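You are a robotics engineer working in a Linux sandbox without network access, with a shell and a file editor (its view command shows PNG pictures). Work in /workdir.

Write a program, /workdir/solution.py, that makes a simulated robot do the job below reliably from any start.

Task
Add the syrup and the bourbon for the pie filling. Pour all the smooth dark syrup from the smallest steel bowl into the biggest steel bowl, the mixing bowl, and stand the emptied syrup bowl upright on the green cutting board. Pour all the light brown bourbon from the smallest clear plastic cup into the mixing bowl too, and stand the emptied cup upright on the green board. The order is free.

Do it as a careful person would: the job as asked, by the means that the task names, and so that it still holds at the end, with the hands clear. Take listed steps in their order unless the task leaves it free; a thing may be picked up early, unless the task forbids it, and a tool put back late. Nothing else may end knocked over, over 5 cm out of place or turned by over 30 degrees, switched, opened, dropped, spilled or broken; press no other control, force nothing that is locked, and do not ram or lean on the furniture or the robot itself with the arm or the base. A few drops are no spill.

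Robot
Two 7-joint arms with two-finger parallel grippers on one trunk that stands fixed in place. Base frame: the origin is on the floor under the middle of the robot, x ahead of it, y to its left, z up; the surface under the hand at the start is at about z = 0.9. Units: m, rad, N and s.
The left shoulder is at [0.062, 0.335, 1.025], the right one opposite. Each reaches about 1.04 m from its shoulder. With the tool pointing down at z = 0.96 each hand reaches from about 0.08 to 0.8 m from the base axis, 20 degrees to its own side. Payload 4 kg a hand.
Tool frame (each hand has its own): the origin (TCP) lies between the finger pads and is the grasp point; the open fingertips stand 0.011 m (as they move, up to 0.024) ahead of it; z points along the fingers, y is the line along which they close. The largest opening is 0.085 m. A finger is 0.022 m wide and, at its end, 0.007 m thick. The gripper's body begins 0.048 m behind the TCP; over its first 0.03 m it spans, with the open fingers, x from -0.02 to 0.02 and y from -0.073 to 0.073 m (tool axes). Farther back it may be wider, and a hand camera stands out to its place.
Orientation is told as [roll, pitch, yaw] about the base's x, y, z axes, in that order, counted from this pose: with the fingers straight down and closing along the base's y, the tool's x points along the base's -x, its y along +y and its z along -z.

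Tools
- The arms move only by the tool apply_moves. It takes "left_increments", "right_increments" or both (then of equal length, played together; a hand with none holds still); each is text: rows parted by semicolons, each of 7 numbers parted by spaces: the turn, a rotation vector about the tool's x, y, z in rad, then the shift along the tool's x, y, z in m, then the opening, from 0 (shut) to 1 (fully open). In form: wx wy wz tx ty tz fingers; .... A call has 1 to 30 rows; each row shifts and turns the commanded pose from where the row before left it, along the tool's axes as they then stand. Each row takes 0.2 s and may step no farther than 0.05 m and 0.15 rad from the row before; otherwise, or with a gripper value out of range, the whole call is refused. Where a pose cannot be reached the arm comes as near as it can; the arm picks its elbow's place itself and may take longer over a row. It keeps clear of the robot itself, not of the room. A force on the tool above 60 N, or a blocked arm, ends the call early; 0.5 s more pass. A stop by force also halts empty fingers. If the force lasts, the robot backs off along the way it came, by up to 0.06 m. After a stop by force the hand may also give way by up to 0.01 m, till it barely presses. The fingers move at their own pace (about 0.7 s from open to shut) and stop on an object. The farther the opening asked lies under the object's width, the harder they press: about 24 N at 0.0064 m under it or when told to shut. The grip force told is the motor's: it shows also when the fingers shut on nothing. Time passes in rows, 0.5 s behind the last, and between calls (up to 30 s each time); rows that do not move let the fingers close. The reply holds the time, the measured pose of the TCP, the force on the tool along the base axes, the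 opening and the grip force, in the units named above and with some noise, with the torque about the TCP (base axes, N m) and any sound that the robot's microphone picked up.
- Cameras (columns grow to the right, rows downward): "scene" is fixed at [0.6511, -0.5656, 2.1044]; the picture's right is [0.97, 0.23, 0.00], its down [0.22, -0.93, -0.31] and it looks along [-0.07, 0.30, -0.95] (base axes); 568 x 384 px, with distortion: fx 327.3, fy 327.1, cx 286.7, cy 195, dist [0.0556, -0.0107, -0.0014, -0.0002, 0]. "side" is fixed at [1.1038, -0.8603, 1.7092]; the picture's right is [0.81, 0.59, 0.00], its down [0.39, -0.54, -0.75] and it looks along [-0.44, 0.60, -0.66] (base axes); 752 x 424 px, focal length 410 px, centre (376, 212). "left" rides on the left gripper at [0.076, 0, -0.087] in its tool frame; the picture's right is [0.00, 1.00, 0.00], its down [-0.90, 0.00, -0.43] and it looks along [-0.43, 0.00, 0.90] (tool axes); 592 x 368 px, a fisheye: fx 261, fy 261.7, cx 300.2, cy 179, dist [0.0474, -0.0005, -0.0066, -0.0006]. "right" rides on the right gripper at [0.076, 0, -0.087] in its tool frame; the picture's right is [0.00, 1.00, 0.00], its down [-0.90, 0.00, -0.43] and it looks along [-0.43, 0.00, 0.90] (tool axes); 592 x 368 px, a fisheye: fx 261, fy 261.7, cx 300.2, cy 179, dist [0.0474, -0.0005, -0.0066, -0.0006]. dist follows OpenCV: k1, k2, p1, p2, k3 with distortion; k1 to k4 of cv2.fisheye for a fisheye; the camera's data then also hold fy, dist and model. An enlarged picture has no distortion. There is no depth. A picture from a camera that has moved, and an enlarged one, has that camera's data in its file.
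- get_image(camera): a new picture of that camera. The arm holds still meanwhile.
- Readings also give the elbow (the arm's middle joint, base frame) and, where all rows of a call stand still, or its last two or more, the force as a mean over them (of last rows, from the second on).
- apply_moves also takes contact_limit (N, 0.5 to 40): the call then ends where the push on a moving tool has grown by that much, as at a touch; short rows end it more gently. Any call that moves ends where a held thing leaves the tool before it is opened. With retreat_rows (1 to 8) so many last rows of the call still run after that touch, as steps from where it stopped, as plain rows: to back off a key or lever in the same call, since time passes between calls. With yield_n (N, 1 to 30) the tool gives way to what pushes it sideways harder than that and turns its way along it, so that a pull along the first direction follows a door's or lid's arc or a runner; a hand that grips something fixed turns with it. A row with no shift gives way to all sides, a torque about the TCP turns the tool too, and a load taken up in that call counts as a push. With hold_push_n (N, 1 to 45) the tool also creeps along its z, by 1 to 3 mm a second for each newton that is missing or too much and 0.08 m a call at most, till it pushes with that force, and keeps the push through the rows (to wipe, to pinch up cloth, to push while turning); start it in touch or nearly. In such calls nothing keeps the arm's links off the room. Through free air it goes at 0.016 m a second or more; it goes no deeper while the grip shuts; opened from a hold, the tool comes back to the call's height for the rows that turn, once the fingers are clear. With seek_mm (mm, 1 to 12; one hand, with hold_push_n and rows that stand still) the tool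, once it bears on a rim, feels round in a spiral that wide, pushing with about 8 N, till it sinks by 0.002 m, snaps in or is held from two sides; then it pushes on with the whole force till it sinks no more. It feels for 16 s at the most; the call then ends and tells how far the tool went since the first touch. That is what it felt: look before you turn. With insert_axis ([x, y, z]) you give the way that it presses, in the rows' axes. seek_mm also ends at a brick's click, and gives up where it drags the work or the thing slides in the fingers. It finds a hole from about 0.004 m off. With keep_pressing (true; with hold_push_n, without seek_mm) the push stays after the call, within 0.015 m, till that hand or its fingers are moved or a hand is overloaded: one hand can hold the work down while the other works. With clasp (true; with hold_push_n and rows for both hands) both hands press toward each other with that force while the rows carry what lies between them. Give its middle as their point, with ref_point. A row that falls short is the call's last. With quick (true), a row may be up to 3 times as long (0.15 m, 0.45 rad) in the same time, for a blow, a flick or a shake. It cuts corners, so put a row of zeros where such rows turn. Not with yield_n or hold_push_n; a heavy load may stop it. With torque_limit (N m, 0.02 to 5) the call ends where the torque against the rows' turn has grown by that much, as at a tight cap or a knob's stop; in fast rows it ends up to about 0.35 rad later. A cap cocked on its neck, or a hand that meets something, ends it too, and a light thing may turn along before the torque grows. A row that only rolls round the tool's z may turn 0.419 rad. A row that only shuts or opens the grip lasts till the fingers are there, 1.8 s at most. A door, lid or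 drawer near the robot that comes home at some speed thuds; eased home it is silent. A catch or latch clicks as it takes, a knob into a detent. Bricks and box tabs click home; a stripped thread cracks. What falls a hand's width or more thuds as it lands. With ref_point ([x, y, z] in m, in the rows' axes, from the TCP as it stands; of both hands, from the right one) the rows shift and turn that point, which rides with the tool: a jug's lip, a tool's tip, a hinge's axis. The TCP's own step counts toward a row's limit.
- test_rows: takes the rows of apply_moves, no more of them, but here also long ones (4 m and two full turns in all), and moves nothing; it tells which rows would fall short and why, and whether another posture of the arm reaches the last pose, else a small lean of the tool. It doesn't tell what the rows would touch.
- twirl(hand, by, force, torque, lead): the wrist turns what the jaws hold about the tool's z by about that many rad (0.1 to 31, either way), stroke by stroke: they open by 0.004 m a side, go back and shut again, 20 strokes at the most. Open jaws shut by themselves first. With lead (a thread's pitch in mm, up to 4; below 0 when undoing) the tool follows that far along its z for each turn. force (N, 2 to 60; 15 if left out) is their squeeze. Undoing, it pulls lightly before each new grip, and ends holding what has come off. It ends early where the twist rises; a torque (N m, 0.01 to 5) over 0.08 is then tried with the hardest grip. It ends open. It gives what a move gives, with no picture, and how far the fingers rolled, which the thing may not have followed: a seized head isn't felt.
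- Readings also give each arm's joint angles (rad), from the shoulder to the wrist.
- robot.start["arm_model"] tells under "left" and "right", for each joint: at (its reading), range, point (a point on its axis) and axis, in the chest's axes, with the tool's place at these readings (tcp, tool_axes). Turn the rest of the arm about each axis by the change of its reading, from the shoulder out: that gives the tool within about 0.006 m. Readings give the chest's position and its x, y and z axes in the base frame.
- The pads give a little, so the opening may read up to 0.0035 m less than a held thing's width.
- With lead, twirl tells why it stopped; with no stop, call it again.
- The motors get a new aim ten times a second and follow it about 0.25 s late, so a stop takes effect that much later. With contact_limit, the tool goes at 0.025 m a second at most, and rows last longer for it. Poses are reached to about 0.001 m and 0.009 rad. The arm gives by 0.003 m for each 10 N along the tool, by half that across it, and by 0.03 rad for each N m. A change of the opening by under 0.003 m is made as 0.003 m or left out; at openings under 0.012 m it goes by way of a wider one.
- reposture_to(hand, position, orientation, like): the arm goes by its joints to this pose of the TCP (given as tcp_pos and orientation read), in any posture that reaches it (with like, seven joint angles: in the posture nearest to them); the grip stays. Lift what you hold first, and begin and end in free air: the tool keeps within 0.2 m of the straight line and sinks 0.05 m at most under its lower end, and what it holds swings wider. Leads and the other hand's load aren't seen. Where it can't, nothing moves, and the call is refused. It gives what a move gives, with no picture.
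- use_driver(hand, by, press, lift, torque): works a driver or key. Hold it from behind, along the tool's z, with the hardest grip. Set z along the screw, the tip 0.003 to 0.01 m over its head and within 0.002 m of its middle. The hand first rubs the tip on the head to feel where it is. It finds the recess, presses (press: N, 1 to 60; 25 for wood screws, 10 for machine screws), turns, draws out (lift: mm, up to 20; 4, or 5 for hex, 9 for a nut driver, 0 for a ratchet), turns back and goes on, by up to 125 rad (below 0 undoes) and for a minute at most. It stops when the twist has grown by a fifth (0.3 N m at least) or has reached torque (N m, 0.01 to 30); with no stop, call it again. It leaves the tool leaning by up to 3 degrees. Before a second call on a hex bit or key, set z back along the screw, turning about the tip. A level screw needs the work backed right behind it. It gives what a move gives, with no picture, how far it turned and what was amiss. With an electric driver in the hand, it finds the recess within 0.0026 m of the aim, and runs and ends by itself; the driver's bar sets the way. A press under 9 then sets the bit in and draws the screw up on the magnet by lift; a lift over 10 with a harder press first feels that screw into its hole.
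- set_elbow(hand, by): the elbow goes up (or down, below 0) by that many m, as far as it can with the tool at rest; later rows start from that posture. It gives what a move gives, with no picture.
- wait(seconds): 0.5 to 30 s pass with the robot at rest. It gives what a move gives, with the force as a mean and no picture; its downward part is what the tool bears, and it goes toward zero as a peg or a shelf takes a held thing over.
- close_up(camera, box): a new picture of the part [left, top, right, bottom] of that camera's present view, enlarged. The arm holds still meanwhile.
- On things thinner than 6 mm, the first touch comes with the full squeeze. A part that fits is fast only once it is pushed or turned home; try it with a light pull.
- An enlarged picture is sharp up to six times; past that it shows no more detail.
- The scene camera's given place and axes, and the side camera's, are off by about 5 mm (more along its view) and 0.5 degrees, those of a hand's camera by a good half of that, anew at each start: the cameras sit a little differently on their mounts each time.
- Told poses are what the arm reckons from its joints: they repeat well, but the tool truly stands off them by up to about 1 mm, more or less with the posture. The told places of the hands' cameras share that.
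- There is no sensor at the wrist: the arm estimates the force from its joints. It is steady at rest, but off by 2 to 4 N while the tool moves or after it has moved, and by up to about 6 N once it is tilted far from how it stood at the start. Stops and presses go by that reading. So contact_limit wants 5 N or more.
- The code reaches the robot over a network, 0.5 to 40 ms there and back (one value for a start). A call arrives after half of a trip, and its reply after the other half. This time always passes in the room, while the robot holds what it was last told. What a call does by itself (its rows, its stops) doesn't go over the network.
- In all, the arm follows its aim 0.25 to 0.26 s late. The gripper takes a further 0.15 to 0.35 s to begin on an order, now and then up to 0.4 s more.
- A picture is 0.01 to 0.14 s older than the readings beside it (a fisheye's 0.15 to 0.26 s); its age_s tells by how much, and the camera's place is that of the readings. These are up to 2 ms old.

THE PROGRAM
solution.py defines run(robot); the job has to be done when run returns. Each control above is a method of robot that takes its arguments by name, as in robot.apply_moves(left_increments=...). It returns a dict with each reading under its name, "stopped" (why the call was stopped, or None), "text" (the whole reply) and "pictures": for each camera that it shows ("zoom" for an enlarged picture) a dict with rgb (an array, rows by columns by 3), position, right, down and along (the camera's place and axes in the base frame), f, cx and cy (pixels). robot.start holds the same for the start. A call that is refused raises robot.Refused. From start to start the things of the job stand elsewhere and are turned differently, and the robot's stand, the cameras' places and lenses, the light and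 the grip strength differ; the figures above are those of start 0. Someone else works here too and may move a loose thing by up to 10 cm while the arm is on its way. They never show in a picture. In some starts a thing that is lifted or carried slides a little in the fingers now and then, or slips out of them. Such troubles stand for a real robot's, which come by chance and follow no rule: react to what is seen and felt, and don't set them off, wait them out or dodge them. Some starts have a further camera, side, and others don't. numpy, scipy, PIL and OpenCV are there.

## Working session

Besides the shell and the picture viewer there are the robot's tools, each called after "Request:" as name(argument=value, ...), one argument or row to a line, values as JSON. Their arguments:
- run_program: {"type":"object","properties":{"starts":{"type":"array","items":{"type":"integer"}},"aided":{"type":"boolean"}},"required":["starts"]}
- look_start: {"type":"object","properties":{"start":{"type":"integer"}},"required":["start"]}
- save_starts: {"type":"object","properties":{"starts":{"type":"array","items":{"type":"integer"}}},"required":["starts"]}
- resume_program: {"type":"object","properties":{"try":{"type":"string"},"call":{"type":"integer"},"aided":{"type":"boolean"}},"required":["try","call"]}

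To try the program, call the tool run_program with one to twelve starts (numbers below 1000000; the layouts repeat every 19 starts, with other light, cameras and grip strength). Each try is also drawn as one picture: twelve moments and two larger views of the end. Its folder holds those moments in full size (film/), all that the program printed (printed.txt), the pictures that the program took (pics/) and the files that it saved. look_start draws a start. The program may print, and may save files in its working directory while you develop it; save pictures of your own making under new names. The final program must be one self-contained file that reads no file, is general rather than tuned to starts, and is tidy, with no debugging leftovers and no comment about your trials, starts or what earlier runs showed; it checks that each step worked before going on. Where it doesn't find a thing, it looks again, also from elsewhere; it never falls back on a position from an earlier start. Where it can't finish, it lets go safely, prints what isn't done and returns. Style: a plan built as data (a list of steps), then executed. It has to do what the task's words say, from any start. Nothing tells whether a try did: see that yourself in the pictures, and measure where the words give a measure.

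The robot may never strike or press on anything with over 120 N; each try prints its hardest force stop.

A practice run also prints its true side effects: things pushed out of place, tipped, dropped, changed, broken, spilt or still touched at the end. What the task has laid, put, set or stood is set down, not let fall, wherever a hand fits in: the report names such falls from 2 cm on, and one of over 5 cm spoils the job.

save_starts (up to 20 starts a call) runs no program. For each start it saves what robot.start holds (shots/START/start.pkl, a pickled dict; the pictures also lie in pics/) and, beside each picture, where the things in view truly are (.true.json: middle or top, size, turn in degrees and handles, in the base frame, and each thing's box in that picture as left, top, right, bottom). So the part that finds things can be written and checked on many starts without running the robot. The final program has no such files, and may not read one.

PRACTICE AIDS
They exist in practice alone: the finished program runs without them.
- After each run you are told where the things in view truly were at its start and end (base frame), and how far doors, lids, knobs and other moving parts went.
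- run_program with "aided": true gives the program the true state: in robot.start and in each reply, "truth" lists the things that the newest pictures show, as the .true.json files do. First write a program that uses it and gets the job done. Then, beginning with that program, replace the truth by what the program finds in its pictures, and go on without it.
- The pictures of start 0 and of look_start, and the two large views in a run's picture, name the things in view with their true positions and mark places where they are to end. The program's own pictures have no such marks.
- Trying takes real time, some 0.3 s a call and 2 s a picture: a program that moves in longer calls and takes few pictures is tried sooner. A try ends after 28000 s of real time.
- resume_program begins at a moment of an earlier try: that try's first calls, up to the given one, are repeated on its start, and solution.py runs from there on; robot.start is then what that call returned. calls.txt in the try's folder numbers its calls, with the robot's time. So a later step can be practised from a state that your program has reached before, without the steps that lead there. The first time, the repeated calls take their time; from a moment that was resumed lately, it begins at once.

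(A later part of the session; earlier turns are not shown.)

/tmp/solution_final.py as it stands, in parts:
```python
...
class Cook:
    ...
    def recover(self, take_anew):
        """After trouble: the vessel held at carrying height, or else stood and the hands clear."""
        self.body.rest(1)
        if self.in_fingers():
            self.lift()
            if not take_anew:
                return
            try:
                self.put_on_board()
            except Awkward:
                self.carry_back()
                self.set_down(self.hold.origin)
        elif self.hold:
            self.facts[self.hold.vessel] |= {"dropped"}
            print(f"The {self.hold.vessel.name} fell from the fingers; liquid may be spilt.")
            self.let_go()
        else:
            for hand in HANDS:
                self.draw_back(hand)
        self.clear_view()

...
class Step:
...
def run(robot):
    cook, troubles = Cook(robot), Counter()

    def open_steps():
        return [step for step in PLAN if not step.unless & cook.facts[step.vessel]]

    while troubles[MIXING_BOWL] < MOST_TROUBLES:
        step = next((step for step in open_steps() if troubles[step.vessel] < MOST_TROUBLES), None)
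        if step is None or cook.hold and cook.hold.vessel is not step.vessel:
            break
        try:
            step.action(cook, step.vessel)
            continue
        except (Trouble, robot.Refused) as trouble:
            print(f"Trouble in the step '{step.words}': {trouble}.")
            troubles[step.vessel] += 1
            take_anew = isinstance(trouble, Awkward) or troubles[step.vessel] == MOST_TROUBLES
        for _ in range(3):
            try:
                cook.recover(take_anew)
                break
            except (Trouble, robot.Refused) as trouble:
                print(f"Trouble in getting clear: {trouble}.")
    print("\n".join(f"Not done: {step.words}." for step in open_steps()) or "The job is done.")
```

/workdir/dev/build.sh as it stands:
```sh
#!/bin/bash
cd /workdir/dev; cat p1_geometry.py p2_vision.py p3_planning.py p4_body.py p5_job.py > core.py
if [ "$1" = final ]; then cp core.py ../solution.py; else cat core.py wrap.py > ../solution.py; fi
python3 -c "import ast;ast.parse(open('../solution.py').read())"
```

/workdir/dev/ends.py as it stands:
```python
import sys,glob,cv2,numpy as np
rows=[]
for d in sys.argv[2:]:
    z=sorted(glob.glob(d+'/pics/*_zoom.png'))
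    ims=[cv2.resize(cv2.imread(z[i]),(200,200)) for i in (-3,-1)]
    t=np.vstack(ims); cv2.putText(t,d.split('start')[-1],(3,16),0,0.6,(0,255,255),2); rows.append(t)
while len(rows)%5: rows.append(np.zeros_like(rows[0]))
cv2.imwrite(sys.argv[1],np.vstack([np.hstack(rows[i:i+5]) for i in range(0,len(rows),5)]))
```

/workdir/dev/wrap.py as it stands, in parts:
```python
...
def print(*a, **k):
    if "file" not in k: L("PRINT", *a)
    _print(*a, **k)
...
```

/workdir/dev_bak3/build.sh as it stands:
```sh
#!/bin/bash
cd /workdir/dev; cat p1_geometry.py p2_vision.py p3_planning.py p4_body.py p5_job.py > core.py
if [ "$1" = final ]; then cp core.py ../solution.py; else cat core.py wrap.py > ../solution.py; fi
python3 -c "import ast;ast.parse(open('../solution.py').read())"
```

View /tmp/a.png

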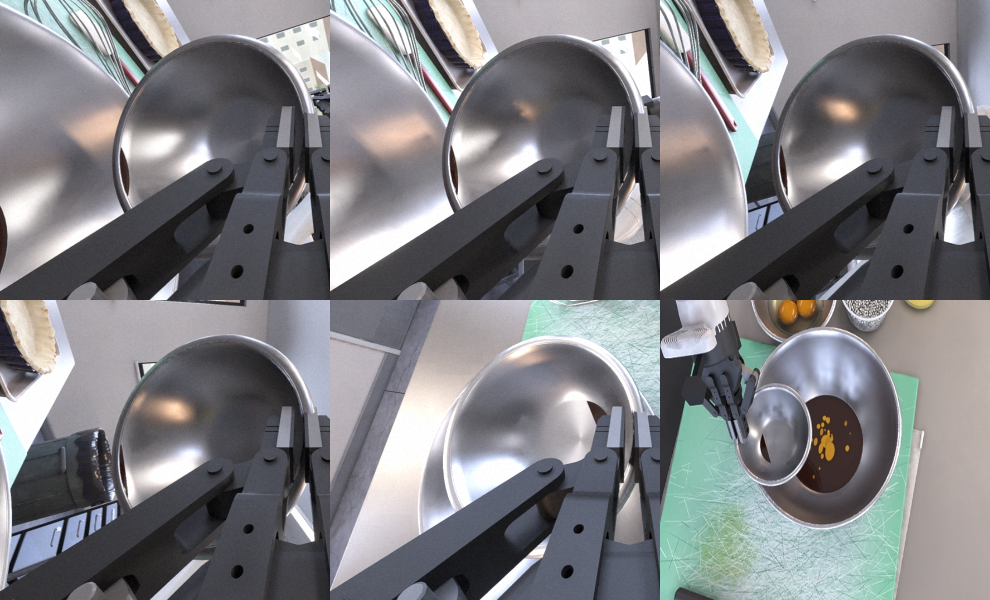

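Request:
run_program(
  starts=[110,111,112,113,114,115,116,117,118,119,120,121],
  aided=false,
)

```text
start 110: the program ran to its end; ended at 207 s after 116 calls; force stops 0; side effects: none; picture: runs/025_start110/film.png
truly, at the start (base frame, m): syrup bowl middle [0.834, 0.293, 0.924], turned 102.0 degrees; mixing bowl middle [0.475, -0.298, 0.969], turned 90.0 degrees; green cutting board top [0.417, -0.464, 0.914], turned 90.0 degrees; portion cup middle [0.899, -0.206, 0.923], turned 147.0 degrees; chocolate chip bowl middle [0.388, 0.304, 0.929], turned 90.0 degrees; side towel middle [0.225, 0.251, 0.919], its own corners [[0.139, 0.133, 0.932], [0.176, 0.148, 0.925], [0.258, 0.146, 0.932], [0.252, 0.142, 0.927]], 15% lying open; pecan bowl middle [0.47, 0.145, 0.926], turned 90.0 degrees; egg bowl middle [0.358, -0.08, 0.929], turned 90.0 degrees; egg yolk middle [0.346, -0.1, 0.909]; egg yolk middle [0.382, -0.08, 0.909]; egg yolk middle [0.347, -0.059, 0.909]; sugar cup middle [0.51, -0.048, 0.938], turned 90.0 degrees; butter cup middle [0.613, 0.013, 0.938], turned 90.0 degrees
truly, at the end (base frame, m): syrup bowl middle [0.232, -0.257, 0.939], turned -29.0 degrees; mixing bowl middle [0.475, -0.298, 0.969], turned 90.0 degrees; green cutting board top [0.417, -0.464, 0.914], turned 90.0 degrees; portion cup middle [0.335, -0.462, 0.938], turned -172.0 degrees; balloon whisk middle [0.429, -0.583, 0.942], turned -2.0 degrees; rubber spatula middle [0.422, -0.699, 0.92], turned 2.0 degrees; pastry shell middle [0.467, -0.987, 0.927], turned 90.0 degrees; tart dish middle [0.467, -0.987, 0.922], turned 90.0 degrees
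The job is done.

start 111: the program ran to its end; ended at 243 s after 143 calls; force stops 0; side effects: spilled 33 ml or g; something was spilt; picture: runs/025_start111/film.png
truly, at the start (base frame, m): syrup bowl middle [0.801, 0.197, 0.924], turned 47.0 degrees; mixing bowl middle [0.575, -0.298, 0.969], turned 90.0 degrees; green cutting board top [0.517, -0.464, 0.914], turned 90.0 degrees; portion cup middle [0.98, -0.231, 0.923], turned -37.0 degrees; side towel middle [0.325, 0.251, 0.919], its own corners [[0.239, 0.133, 0.932], [0.277, 0.148, 0.925], [0.358, 0.146, 0.932], [0.352, 0.141, 0.927]], 15% lying open; chocolate chip bowl middle [0.488, 0.304, 0.929], turned 90.0 degrees; pecan bowl middle [0.57, 0.145, 0.926], turned 90.0 degrees; egg bowl middle [0.458, -0.08, 0.929], turned 90.0 degrees; egg yolk middle [0.446, -0.1, 0.909]; egg yolk middle [0.447, -0.059, 0.909]; egg yolk middle [0.482, -0.08, 0.909]
truly, at the end (base frame, m): syrup bowl middle [0.383, -0.461, 0.939], turned 16.0 degrees; mixing bowl middle [0.575, -0.298, 0.969], turned 90.0 degrees; green cutting board top [0.517, -0.464, 0.914], turned 90.0 degrees; portion cup middle [0.348, -0.25, 0.938], turned -87.0 degrees; balloon whisk middle [0.529, -0.583, 0.942], turned -2.0 degrees; rubber spatula middle [0.522, -0.699, 0.92], turned 2.0 degrees
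Trouble in the step 'pick up the syrup bowl': the left hand didn't get there: stopped in row 9 (left hand): the held thing left the tool; the commanded pose is now the measured one.
The syrup bowl fell from the fingers; liquid may be spilt.
The job is done.

start 112: the program ran to its end; ended at 219 s after 119 calls; force stops 0; side effects: none; picture: runs/025_start112/film.png
truly, at the start (base frame, m): syrup bowl middle [0.83, 0.231, 0.924], turned 25.0 degrees; mixing bowl middle [0.475, -0.298, 0.969], turned 90.0 degrees; green cutting board top [0.417, -0.464, 0.914], turned 90.0 degrees; portion cup middle [0.932, -0.086, 0.923], turned 176.0 degrees; egg bowl middle [0.358, -0.08, 0.929], turned 90.0 degrees; pecan bowl middle [0.47, 0.145, 0.926], turned 90.0 degrees; egg yolk middle [0.346, -0.1, 0.909]; egg yolk middle [0.382, -0.08, 0.909]; egg yolk middle [0.347, -0.059, 0.909]; sugar cup middle [0.51, -0.048, 0.938], turned 90.0 degrees; chocolate chip bowl middle [0.388, 0.304, 0.929], turned 90.0 degrees; side towel middle [0.225, 0.251, 0.919], its own corners [[0.139, 0.133, 0.932], [0.177, 0.148, 0.925], [0.258, 0.146, 0.932], [0.252, 0.142, 0.927]], 15% lying open; butter cup middle [0.613, 0.013, 0.938], turned 90.0 degrees
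truly, at the end (base frame, m): syrup bowl middle [0.24, -0.235, 0.939], turned -98.0 degrees; mixing bowl middle [0.475, -0.298, 0.969], turned 90.0 degrees; green cutting board top [0.417, -0.464, 0.914], turned 90.0 degrees; portion cup middle [0.252, -0.487, 0.938], turned 57.0 degrees; balloon whisk middle [0.429, -0.583, 0.942], turned -2.0 degrees; rubber spatula middle [0.422, -0.699, 0.92], turned 2.0 degrees; pastry shell middle [0.467, -0.987, 0.927], turned 90.0 degrees; tart dish middle [0.467, -0.987, 0.922], turned 90.0 degrees
The job is done.

start 113: the program ran to its end; ended at 210 s after 116 calls; force stops 0; side effects: none; picture: runs/025_start113/film.png
truly, at the start (base frame, m): syrup bowl middle [0.91, 0.201, 0.924], turned 87.0 degrees; mixing bowl middle [0.525, -0.248, 0.969], turned 90.0 degrees; green cutting board top [0.467, -0.414, 0.914], turned 90.0 degrees; portion cup middle [0.869, -0.336, 0.923], turned -116.0 degrees; chocolate chip bowl middle [0.438, 0.354, 0.929], turned 90.0 degrees; side towel middle [0.275, 0.301, 0.919], its own corners [[0.189, 0.183, 0.932], [0.226, 0.198, 0.925], [0.308, 0.196, 0.932], [0.302, 0.192, 0.927]], 15% lying open; pecan bowl middle [0.52, 0.195, 0.926], turned 90.0 degrees; egg bowl middle [0.408, -0.03, 0.929], turned 90.0 degrees; egg yolk middle [0.396, -0.05, 0.909]; egg yolk middle [0.397, -0.009, 0.909]; egg yolk middle [0.432, -0.03, 0.909]; sugar cup middle [0.56, 0.002, 0.938], turned 90.0 degrees; butter cup middle [0.663, 0.063, 0.938], turned 90.0 degrees; cutting board middle [0.467, -0.414, 0.908], turned 92.0 degrees
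truly, at the end (base frame, m): syrup bowl middle [0.328, -0.418, 0.939], turned -5.0 degrees; mixing bowl middle [0.525, -0.248, 0.969], turned 90.0 degrees; green cutting board top [0.467, -0.414, 0.914], turned 90.0 degrees; portion cup middle [0.3, -0.201, 0.938], turned -162.0 degrees; balloon whisk middle [0.479, -0.533, 0.942], turned -2.0 degrees; rubber spatula middle [0.472, -0.649, 0.92], turned 2.0 degrees; pastry shell middle [0.517, -0.937, 0.927], turned 90.0 degrees; tart dish middle [0.517, -0.937, 0.922], turned 90.0 degrees
The job is done.

start 114: the program ran to its end; ended at 199 s after 115 calls; force stops 0; side effects: none; picture: runs/025_start114/film.png
truly, at the start (base frame, m): syrup bowl middle [0.793, 0.238, 0.924], turned -93.0 degrees; mixing bowl middle [0.525, -0.248, 0.969], turned 90.0 degrees; green cutting board top [0.467, -0.414, 0.914], turned 90.0 degrees; portion cup middle [0.855, 0.101, 0.923], turned 119.0 degrees; egg bowl middle [0.408, -0.03, 0.929], turned 90.0 degrees; egg yolk middle [0.396, -0.05, 0.909]; egg yolk middle [0.432, -0.03, 0.909]; egg yolk middle [0.397, -0.009, 0.909]; chocolate chip bowl middle [0.438, 0.354, 0.929], turned 90.0 degrees; side towel middle [0.275, 0.301, 0.919], its own corners [[0.189, 0.183, 0.932], [0.227, 0.198, 0.925], [0.308, 0.196, 0.932], [0.302, 0.191, 0.927]], 15% lying open; cutting board middle [0.467, -0.414, 0.908], turned 92.0 degrees
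truly, at the end (base frame, m): syrup bowl middle [0.33, -0.413, 0.939], turned -170.0 degrees; mixing bowl middle [0.525, -0.248, 0.969], turned 90.0 degrees; green cutting board top [0.467, -0.414, 0.914], turned 90.0 degrees; portion cup middle [0.307, -0.22, 0.938], turned 124.0 degrees; balloon whisk middle [0.479, -0.533, 0.942], turned -2.0 degrees; rubber spatula middle [0.472, -0.649, 0.92], turned 2.0 degrees; pastry shell middle [0.517, -0.937, 0.927], turned 90.0 degrees; tart dish middle [0.517, -0.937, 0.922], turned 90.0 degrees
The job is done.

start 115: the program ran to its end; ended at 203 s after 115 calls; force stops 0; side effects: none; picture: runs/025_start115/film.png
truly, at the start (base frame, m): syrup bowl middle [0.895, 0.205, 0.924], turned 171.0 degrees; mixing bowl middle [0.525, -0.248, 0.969], turned 90.0 degrees; green cutting board top [0.467, -0.414, 0.914], turned 90.0 degrees; portion cup middle [0.816, 0.02, 0.923], turned 134.0 degrees; egg bowl middle [0.408, -0.03, 0.929], turned 90.0 degrees; egg yolk middle [0.396, -0.05, 0.909]; egg yolk middle [0.432, -0.03, 0.909]; egg yolk middle [0.397, -0.009, 0.909]; chocolate chip bowl middle [0.438, 0.354, 0.929], turned 90.0 degrees; side towel middle [0.275, 0.301, 0.919], its own corners [[0.189, 0.183, 0.932], [0.227, 0.198, 0.925], [0.308, 0.196, 0.932], [0.302, 0.191, 0.927]], 15% lying open; sugar cup middle [0.56, 0.002, 0.938], turned 90.0 degrees
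truly, at the end (base frame, m): syrup bowl middle [0.293, -0.351, 0.939], turned 63.0 degrees; mixing bowl middle [0.525, -0.248, 0.969], turned 90.0 degrees; green cutting board top [0.467, -0.414, 0.914], turned 90.0 degrees; portion cup middle [0.3, -0.2, 0.938], turned 56.0 degrees; balloon whisk middle [0.479, -0.533, 0.942], turned -2.0 degrees; rubber spatula middle [0.472, -0.649, 0.92], turned 1.0 degrees; pastry shell middle [0.517, -0.937, 0.927], turned 90.0 degrees; tart dish middle [0.517, -0.937, 0.922], turned 90.0 degrees
The job is done.

start 116: the program ran to its end; ended at 212 s after 117 calls; force stops 0; side effects: none; picture: runs/025_start116/film.png
truly, at the start (base frame, m): syrup bowl middle [0.746, 0.35, 0.924], turned 180.0 degrees; mixing bowl middle [0.475, -0.248, 0.969], turned 90.0 degrees; green cutting board top [0.417, -0.414, 0.914], turned 90.0 degrees; portion cup middle [0.869, 0.031, 0.923], turned -50.0 degrees; egg bowl middle [0.358, -0.03, 0.929], turned 90.0 degrees; pecan bowl middle [0.47, 0.195, 0.926], turned 90.0 degrees; egg yolk middle [0.346, -0.05, 0.909]; egg yolk middle [0.382, -0.03, 0.909]; egg yolk middle [0.347, -0.009, 0.909]; sugar cup middle [0.51, 0.002, 0.938], turned 90.0 degrees; side towel middle [0.225, 0.301, 0.919], its own corners [[0.139, 0.183, 0.932], [0.177, 0.198, 0.925], [0.258, 0.196, 0.932], [0.252, 0.191, 0.927]], 15% lying open; chocolate chip bowl middle [0.388, 0.354, 0.929], turned 90.0 degrees; butter cup middle [0.613, 0.063, 0.938], turned 90.0 degrees
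truly, at the end (base frame, m): syrup bowl middle [0.245, -0.191, 0.939], turned 61.0 degrees; mixing bowl middle [0.475, -0.248, 0.969], turned 90.0 degrees; green cutting board top [0.417, -0.414, 0.914], turned 90.0 degrees; portion cup middle [0.258, -0.434, 0.938], turned -112.0 degrees; rubber spatula middle [0.422, -0.649, 0.92], turned 2.0 degrees; balloon whisk middle [0.429, -0.533, 0.942], turned -2.0 degrees; pastry shell middle [0.467, -0.937, 0.927], turned 90.0 degrees; tart dish middle [0.467, -0.937, 0.922], turned 90.0 degrees; sheet pan middle [0.467, -0.955, 0.913], turned 87.0 degrees
The job is done.

start 117: the program ran to its end; ended at 207 s after 115 calls; force stops 0; side effects: none; picture: runs/025_start117/film.png
truly, at the start (base frame, m): syrup bowl middle [0.738, 0.374, 0.924], turned -17.0 degrees; mixing bowl middle [0.525, -0.248, 0.969], turned 90.0 degrees; green cutting board top [0.467, -0.414, 0.914], turned 90.0 degrees; portion cup middle [0.796, 0.032, 0.923], turned 29.0 degrees; egg bowl middle [0.408, -0.03, 0.929], turned 90.0 degrees; egg yolk middle [0.397, -0.009, 0.909]; egg yolk middle [0.396, -0.05, 0.909]; egg yolk middle [0.432, -0.03, 0.909]; pecan bowl middle [0.52, 0.195, 0.926], turned 90.0 degrees; sugar cup middle [0.56, 0.002, 0.938], turned 90.0 degrees; side towel middle [0.275, 0.301, 0.919], its own corners [[0.189, 0.183, 0.932], [0.227, 0.198, 0.925], [0.308, 0.196, 0.932], [0.302, 0.191, 0.927]], 15% lying open; chocolate chip bowl middle [0.438, 0.354, 0.929], turned 90.0 degrees
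truly, at the end (base frame, m): syrup bowl middle [0.329, -0.411, 0.939], turned -115.0 degrees; mixing bowl middle [0.525, -0.248, 0.969], turned 90.0 degrees; green cutting board top [0.467, -0.414, 0.914], turned 90.0 degrees; portion cup middle [0.301, -0.195, 0.938], turned -35.0 degrees; balloon whisk middle [0.479, -0.533, 0.942], turned -2.0 degrees; rubber spatula middle [0.472, -0.649, 0.92], turned 2.0 degrees; pastry shell middle [0.517, -0.937, 0.927], turned 90.0 degrees; tart dish middle [0.517, -0.937, 0.922], turned 90.0 degrees
The job is done.

start 118: the program ran to its end; ended at 209 s after 116 calls; force stops 0; side effects: none; picture: runs/025_start118/film.png
truly, at the start (base frame, m): syrup bowl middle [0.796, 0.112, 0.924], turned -47.0 degrees; mixing bowl middle [0.475, -0.298, 0.969], turned 90.0 degrees; green cutting board top [0.417, -0.464, 0.914], turned 90.0 degrees; portion cup middle [0.931, -0.287, 0.923], turned 63.0 degrees; chocolate chip bowl middle [0.388, 0.304, 0.929], turned 90.0 degrees; side towel middle [0.225, 0.251, 0.919], its own corners [[0.139, 0.133, 0.932], [0.177, 0.148, 0.925], [0.258, 0.146, 0.932], [0.252, 0.141, 0.927]], 15% lying open; pecan bowl middle [0.47, 0.145, 0.926], turned 90.0 degrees; egg bowl middle [0.358, -0.08, 0.929], turned 90.0 degrees; egg yolk middle [0.346, -0.1, 0.909]; egg yolk middle [0.382, -0.08, 0.909]; egg yolk middle [0.347, -0.059, 0.909]; sugar cup middle [0.51, -0.048, 0.938], turned 90.0 degrees; butter cup middle [0.613, 0.013, 0.938], turned 90.0 degrees; cutting board middle [0.417, -0.464, 0.908], turned 92.0 degrees
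truly, at the end (base frame, m): syrup bowl middle [0.241, -0.232, 0.939], turned -127.0 degrees; mixing bowl middle [0.475, -0.298, 0.969], turned 90.0 degrees; green cutting board top [0.417, -0.464, 0.914], turned 90.0 degrees; portion cup middle [0.327, -0.454, 0.938], turned 111.0 degrees; balloon whisk middle [0.429, -0.583, 0.942], turned -2.0 degrees; rubber spatula middle [0.422, -0.699, 0.92], turned 2.0 degrees; pastry shell middle [0.467, -0.987, 0.927], turned 90.0 degrees; tart dish middle [0.467, -0.987, 0.922], turned 90.0 degrees
The job is done.

start 119: the program ran to its end; ended at 210 s after 117 calls; force stops 0; side effects: none; picture: runs/025_start119/film.png
truly, at the start (base frame, m): syrup bowl middle [0.846, 0.273, 0.924], turned -83.0 degrees; mixing bowl middle [0.525, -0.198, 0.969], turned 90.0 degrees; green cutting board top [0.467, -0.364, 0.914], turned 90.0 degrees; portion cup middle [0.916, -0.227, 0.923], turned -36.0 degrees; chocolate chip bowl middle [0.438, 0.404, 0.929], turned 90.0 degrees; pecan bowl middle [0.52, 0.245, 0.926], turned 90.0 degrees; side towel middle [0.275, 0.351, 0.919], its own corners [[0.189, 0.233, 0.932], [0.226, 0.248, 0.925], [0.308, 0.246, 0.932], [0.302, 0.242, 0.927]], 15% lying open; butter cup middle [0.663, 0.113, 0.938], turned 90.0 degrees; sugar cup middle [0.56, 0.052, 0.938], turned 90.0 degrees; egg yolk middle [0.397, 0.041, 0.909]; egg bowl middle [0.408, 0.02, 0.929], turned 90.0 degrees; egg yolk middle [0.432, 0.02, 0.909]; egg yolk middle [0.396, 0.0, 0.909]; cutting board middle [0.467, -0.364, 0.908], turned 92.0 degrees; non-slip mat middle [0.514, -0.335, 0.901], turned 91.0 degrees
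truly, at the end (base frame, m): syrup bowl middle [0.301, -0.32, 0.939], turned -180.0 degrees; mixing bowl middle [0.525, -0.198, 0.969], turned 90.0 degrees; green cutting board top [0.467, -0.364, 0.914], turned 90.0 degrees; portion cup middle [0.301, -0.148, 0.938], turned -80.0 degrees; rubber spatula middle [0.472, -0.599, 0.92], turned 2.0 degrees; balloon whisk middle [0.479, -0.483, 0.942], turned -2.0 degrees; pastry shell middle [0.517, -0.887, 0.927], turned 90.0 degrees; tart dish middle [0.517, -0.887, 0.922], turned 90.0 degrees; sheet pan middle [0.517, -0.905, 0.913], turned 87.0 degrees
The job is done.

start 120: the program ran to its end; ended at 209 s after 121 calls; force stops 0; side effects: none; picture: runs/025_start120/film.png
truly, at the start (base frame, m): syrup bowl middle [0.816, 0.346, 0.924], turned -89.0 degrees; mixing bowl middle [0.525, -0.198, 0.969], turned 90.0 degrees; green cutting board top [0.467, -0.364, 0.914], turned 90.0 degrees; portion cup middle [0.926, 0.146, 0.923], turned 155.0 degrees; egg bowl middle [0.408, 0.02, 0.929], turned 90.0 degrees; egg yolk middle [0.396, 0.0, 0.909]; egg yolk middle [0.432, 0.02, 0.909]; chocolate chip bowl middle [0.438, 0.404, 0.929], turned 90.0 degrees; egg yolk middle [0.397, 0.041, 0.909]; side towel middle [0.275, 0.351, 0.919], its own corners [[0.189, 0.233, 0.932], [0.227, 0.248, 0.925], [0.308, 0.246, 0.932], [0.302, 0.241, 0.927]], 15% lying open; cutting board middle [0.467, -0.364, 0.908], turned 92.0 degrees; non-slip mat middle [0.514, -0.335, 0.901], turned 91.0 degrees
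truly, at the end (base frame, m): syrup bowl middle [0.289, -0.304, 0.939], turned 162.0 degrees; mixing bowl middle [0.525, -0.198, 0.969], turned 90.0 degrees; green cutting board top [0.467, -0.364, 0.914], turned 90.0 degrees; portion cup middle [0.295, -0.148, 0.938], turned 135.0 degrees; rubber spatula middle [0.472, -0.599, 0.92], turned 2.0 degrees; balloon whisk middle [0.479, -0.483, 0.942], turned -2.0 degrees; pastry shell middle [0.517, -0.887, 0.927], turned 90.0 degrees; tart dish middle [0.517, -0.887, 0.922], turned 90.0 degrees; sheet pan middle [0.517, -0.905, 0.913], turned 87.0 degrees
The job is done.

start 121: the program ran to its end; ended at 211 s after 117 calls; force stops 0; side effects: none; picture: runs/025_start121/film.png
truly, at the start (base frame, m): syrup bowl middle [0.935, 0.241, 0.924], turned 119.0 degrees; mixing bowl middle [0.525, -0.248, 0.969], turned 90.0 degrees; green cutting board top [0.467, -0.414, 0.914], turned 90.0 degrees; portion cup middle [0.783, -0.246, 0.923], turned -20.0 degrees; chocolate chip bowl middle [0.438, 0.354, 0.929], turned 90.0 degrees; side towel middle [0.275, 0.301, 0.919], its own corners [[0.189, 0.183, 0.932], [0.226, 0.198, 0.925], [0.308, 0.196, 0.932], [0.302, 0.192, 0.927]], 15% lying open; pecan bowl middle [0.52, 0.195, 0.926], turned 90.0 degrees; egg yolk middle [0.397, -0.009, 0.909]; egg bowl middle [0.408, -0.03, 0.929], turned 90.0 degrees; egg yolk middle [0.396, -0.05, 0.909]; sugar cup middle [0.56, 0.002, 0.938], turned 90.0 degrees; egg yolk middle [0.432, -0.03, 0.909]; cutting board middle [0.467, -0.414, 0.908], turned 92.0 degrees; butter cup middle [0.663, 0.063, 0.938], turned 90.0 degrees
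truly, at the end (base frame, m): syrup bowl middle [0.335, -0.415, 0.939], turned 27.0 degrees; mixing bowl middle [0.525, -0.248, 0.969], turned 90.0 degrees; green cutting board top [0.467, -0.414, 0.914], turned 90.0 degrees; portion cup middle [0.298, -0.194, 0.938], turned -105.0 degrees; balloon whisk middle [0.479, -0.533, 0.942], turned -2.0 degrees; rubber spatula middle [0.472, -0.649, 0.92], turned 2.0 degrees; pastry shell middle [0.517, -0.937, 0.927], turned 90.0 degrees; tart dish middle [0.517, -0.937, 0.922], turned 90.0 degrees
The job is done.
```

View /workdir/runs/025_start111/film.png

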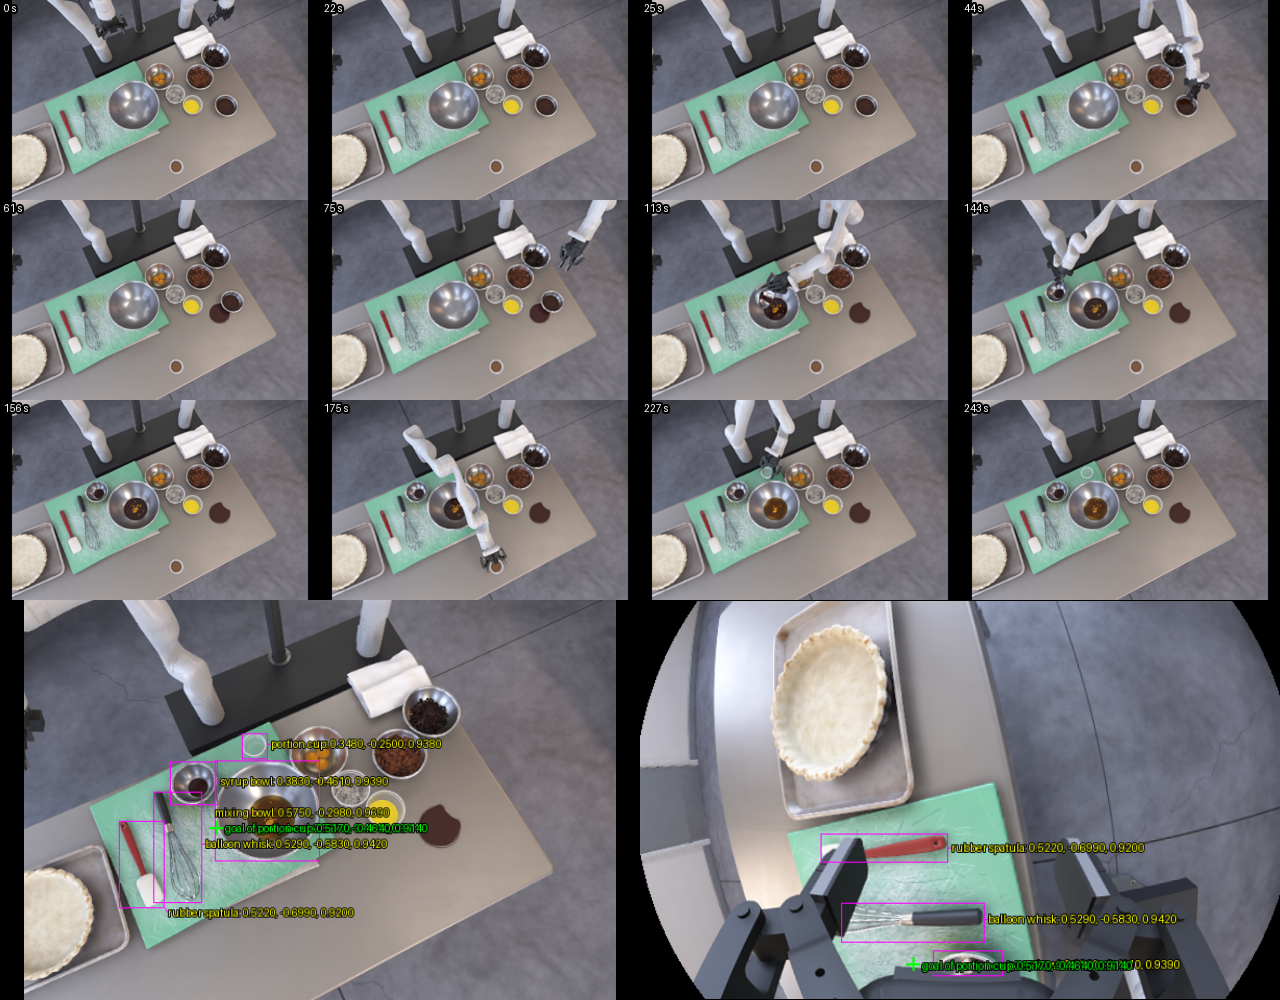

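```bash
cd /workdir; sed -n 18,62p runs/025_start111/calls.txt | cut -c1-140 | tr '\n' ';'; echo; ls runs/025_start111/pics | grep png | tr '\n' ' '; python dev/ends.py /tmp/ends25.png runs/025_start*; ls -d runs/*start13; grep -n -i "left the tool\|fingers \|PRINT\|held" $(ls -d runs/*start13 | head -1)/log.txt | cut -c1-260 | head -20
```

```text
18 25.5 s close_up;19 25.7 s get_image;20 33.1 s reposture_to;21 34.6 s apply_moves;22 35.7 s wait;23 35.7 s get_image;24 36.9 s close_up;25 39.5 s apply_moves;26 39.5 s close_up;27 40.5 s apply_moves;28 44.5 s apply_moves;29 44.5 s close_up;30 45.9 s apply_moves;31 46.9 s wait;32 49.2 s apply_moves;33 51.3 s apply_moves;34 52.8 s wait;35 54.1 s apply_moves;36 55.2 s wait;37 57.3 s apply_moves;38 61.0 s reposture_to;39 61.0 s get_image;40 61.2 s close_up;41 61.3 s get_image;42 62.5 s close_up;43 62.5 s get_image;44 63.8 s close_up;45 63.9 s get_image;46 64.0 s close_up;47 64.2 s get_image;48 75.0 s reposture_to;49 75.7 s apply_moves;50 76.7 s wait;51 76.8 s get_image;52 77.9 s close_up;53 80.5 s apply_moves;54 80.5 s close_up;55 81.5 s apply_moves;56 85.4 s apply_moves;57 85.5 s close_up;58 86.8 s apply_moves;59 87.8 s wait;60 90.2 s apply_moves;61 95.7 s apply_moves;62 95.8 s close_up;
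000_left.png 000_right.png 000_scene.png 000_side.png 001_scene.png 002_zoom.png 003_zoom.png 004_zoom.png 005_zoom.png 011_scene.png 012_zoom.png 013_scene.png 014_zoom.png 015_scene.png 016_zoom.png 017_scene.png 018_zoom.png 019_scene.png 020_zoom.png 021_scene.png 026_scene.png 027_zoom.png 029_zoom.png 033_zoom.png 045_scene.png 046_zoom.png 047_scene.png 048_zoom.png 049_scene.png 050_zoom.png 051_scene.png 052_zoom.png 053_scene.png 058_scene.png 059_zoom.png 061_zoom.png 065_zoom.png 071_zoom.png 072_zoom.png 076_zoom.png 077_zoom.png 083_zoom.png 085_zoom.png 086_zoom.png 088_zoom.png 090_zoom.png 091_zoom.png 094_zoom.png 101_zoom.png 105_scene.png 106_zoom.png 107_scene.png 108_zoom.png 109_scene.png 110_zoom.png 111_scene.png 112_zoom.png 113_scene.png 117_scene.png 118_zoom.png 120_zoom.png 124_zoom.png 130_zoom.png 131_zoom.png 133_zoom.png 134_zoom.png 139_zoom.png 142_zoom.png 143_zoom.png 144_zoom.png 146_zoom.png 147_zoom.png 149_zoom.png 156_zoom.png 160_scene.png 161_zoom.png 162_zoom.png 163_scene.png 164_zoom.png 165_zoom.png runs/010_start13
runs/018_start13
8:  35.5 fingers 17 left 0.35 w 0.0299 force 0.0 tcp [0.7517, 0.1401, 1.1702] []
13:  45.0 fingers 25 left 0.0 w 0.0049 force 37.2 tcp [0.8296, 0.1203, 0.9544] [('syrup bowl', [0.871, 0.17, 0.927], 6)]
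14:  45.0 held 26 syrup bowl score 0.53 w 0.0049 lean exp 0 est 1 true 6 exp-true [0.1, -0.6, -2.5] est-true [-0.6, -5.3, 5.0] brown 0.33
15:  47.0 held 28 syrup bowl score 0.56 w 0.0049 lean exp 0 est 5 true 3 exp-true [-0.6, 0.3, -0.4] est-true [1.7, -0.6, -3.7] brown 0.38
16:  50.0   call 29 apply_moves stopped in row 9 (left hand): the held thing left the tool; the commanded pose is now the measured one []
```

View /tmp/ends25.png

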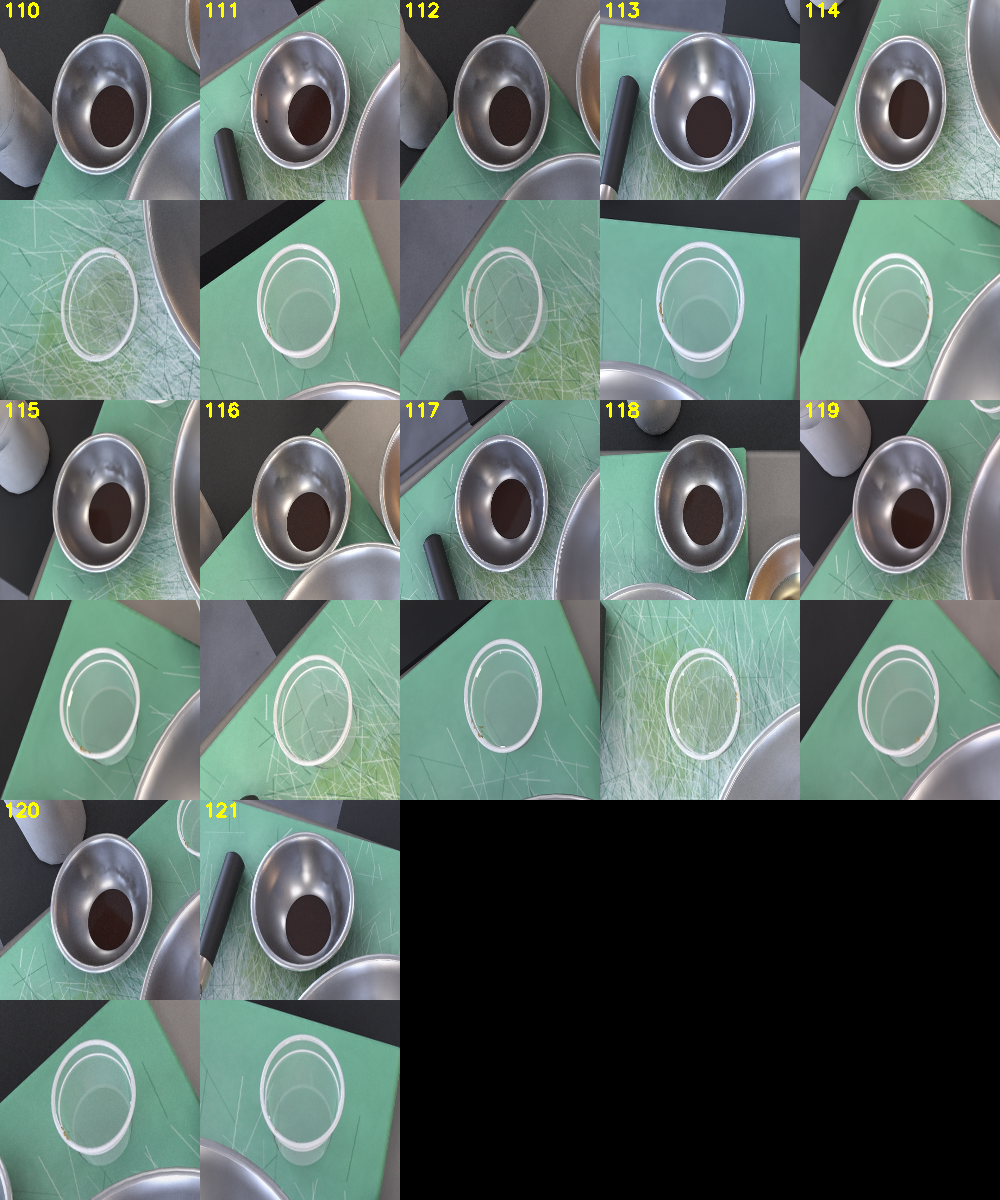

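```bash
cd /workdir/dev; python - <<'E'
p='p5_job.py'; s=open(p).read()
old='''            self.facts[self.hold.vessel] |= {"dropped"}
            print(f"The {self.hold.vessel.name} fell from the fingers; liquid may be spilt.")
'''
new='''            facts = self.facts[self.hold.vessel]
            facts |= {"dropped"} if "emptied" in facts else {"dropped", "fell full"}
            print(f"The {self.hold.vessel.name} fell from the fingers.")
'''
assert s.count(old)==1; s=s.replace(old,new)
old='''    print("\\n".join(f"Not done: {step.words}." for step in open_steps()) or "The job is done.")
'''
new='''    faults = [f"Not done: {step.words}." for step in open_steps()]
    faults += [f"Perhaps not all poured: the {vessel.name} fell while full and may have spilt."
               for vessel, facts in cook.facts.items() if "fell full" in facts]
    print("\\n".join(faults) or "The job is done.")
'''
assert s.count(old)==1; s=s.replace(old,new)
open(p,'w').write(s)
E
./build.sh final; cd ..; diff /tmp/solution_final.py solution.py; awk 'length>100' solution.py | wc -l; grep -n "open(\|pickle\|truth\|import os" solution.py; python -c "import solution"; rm -rf __pycache__
```

```text
1180,1181c1180,1182
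<             self.facts[self.hold.vessel] |= {"dropped"}
<             print(f"The {self.hold.vessel.name} fell from the fingers; liquid may be spilt.")
---
>             facts = self.facts[self.hold.vessel]
>             facts |= {"dropped"} if "emptied" in facts else {"dropped", "fell full"}
>             print(f"The {self.hold.vessel.name} fell from the fingers.")
1381c1382,1385
<     print("\n".join(f"Not done: {step.words}." for step in open_steps()) or "The job is done.")
---
>     faults = [f"Not done: {step.words}." for step in open_steps()]
>     faults += [f"Perhaps not all poured: the {vessel.name} fell while full and may have spilt."
>                for vessel, facts in cook.facts.items() if "fell full" in facts]
>     print("\n".join(faults) or "The job is done.")
0
```

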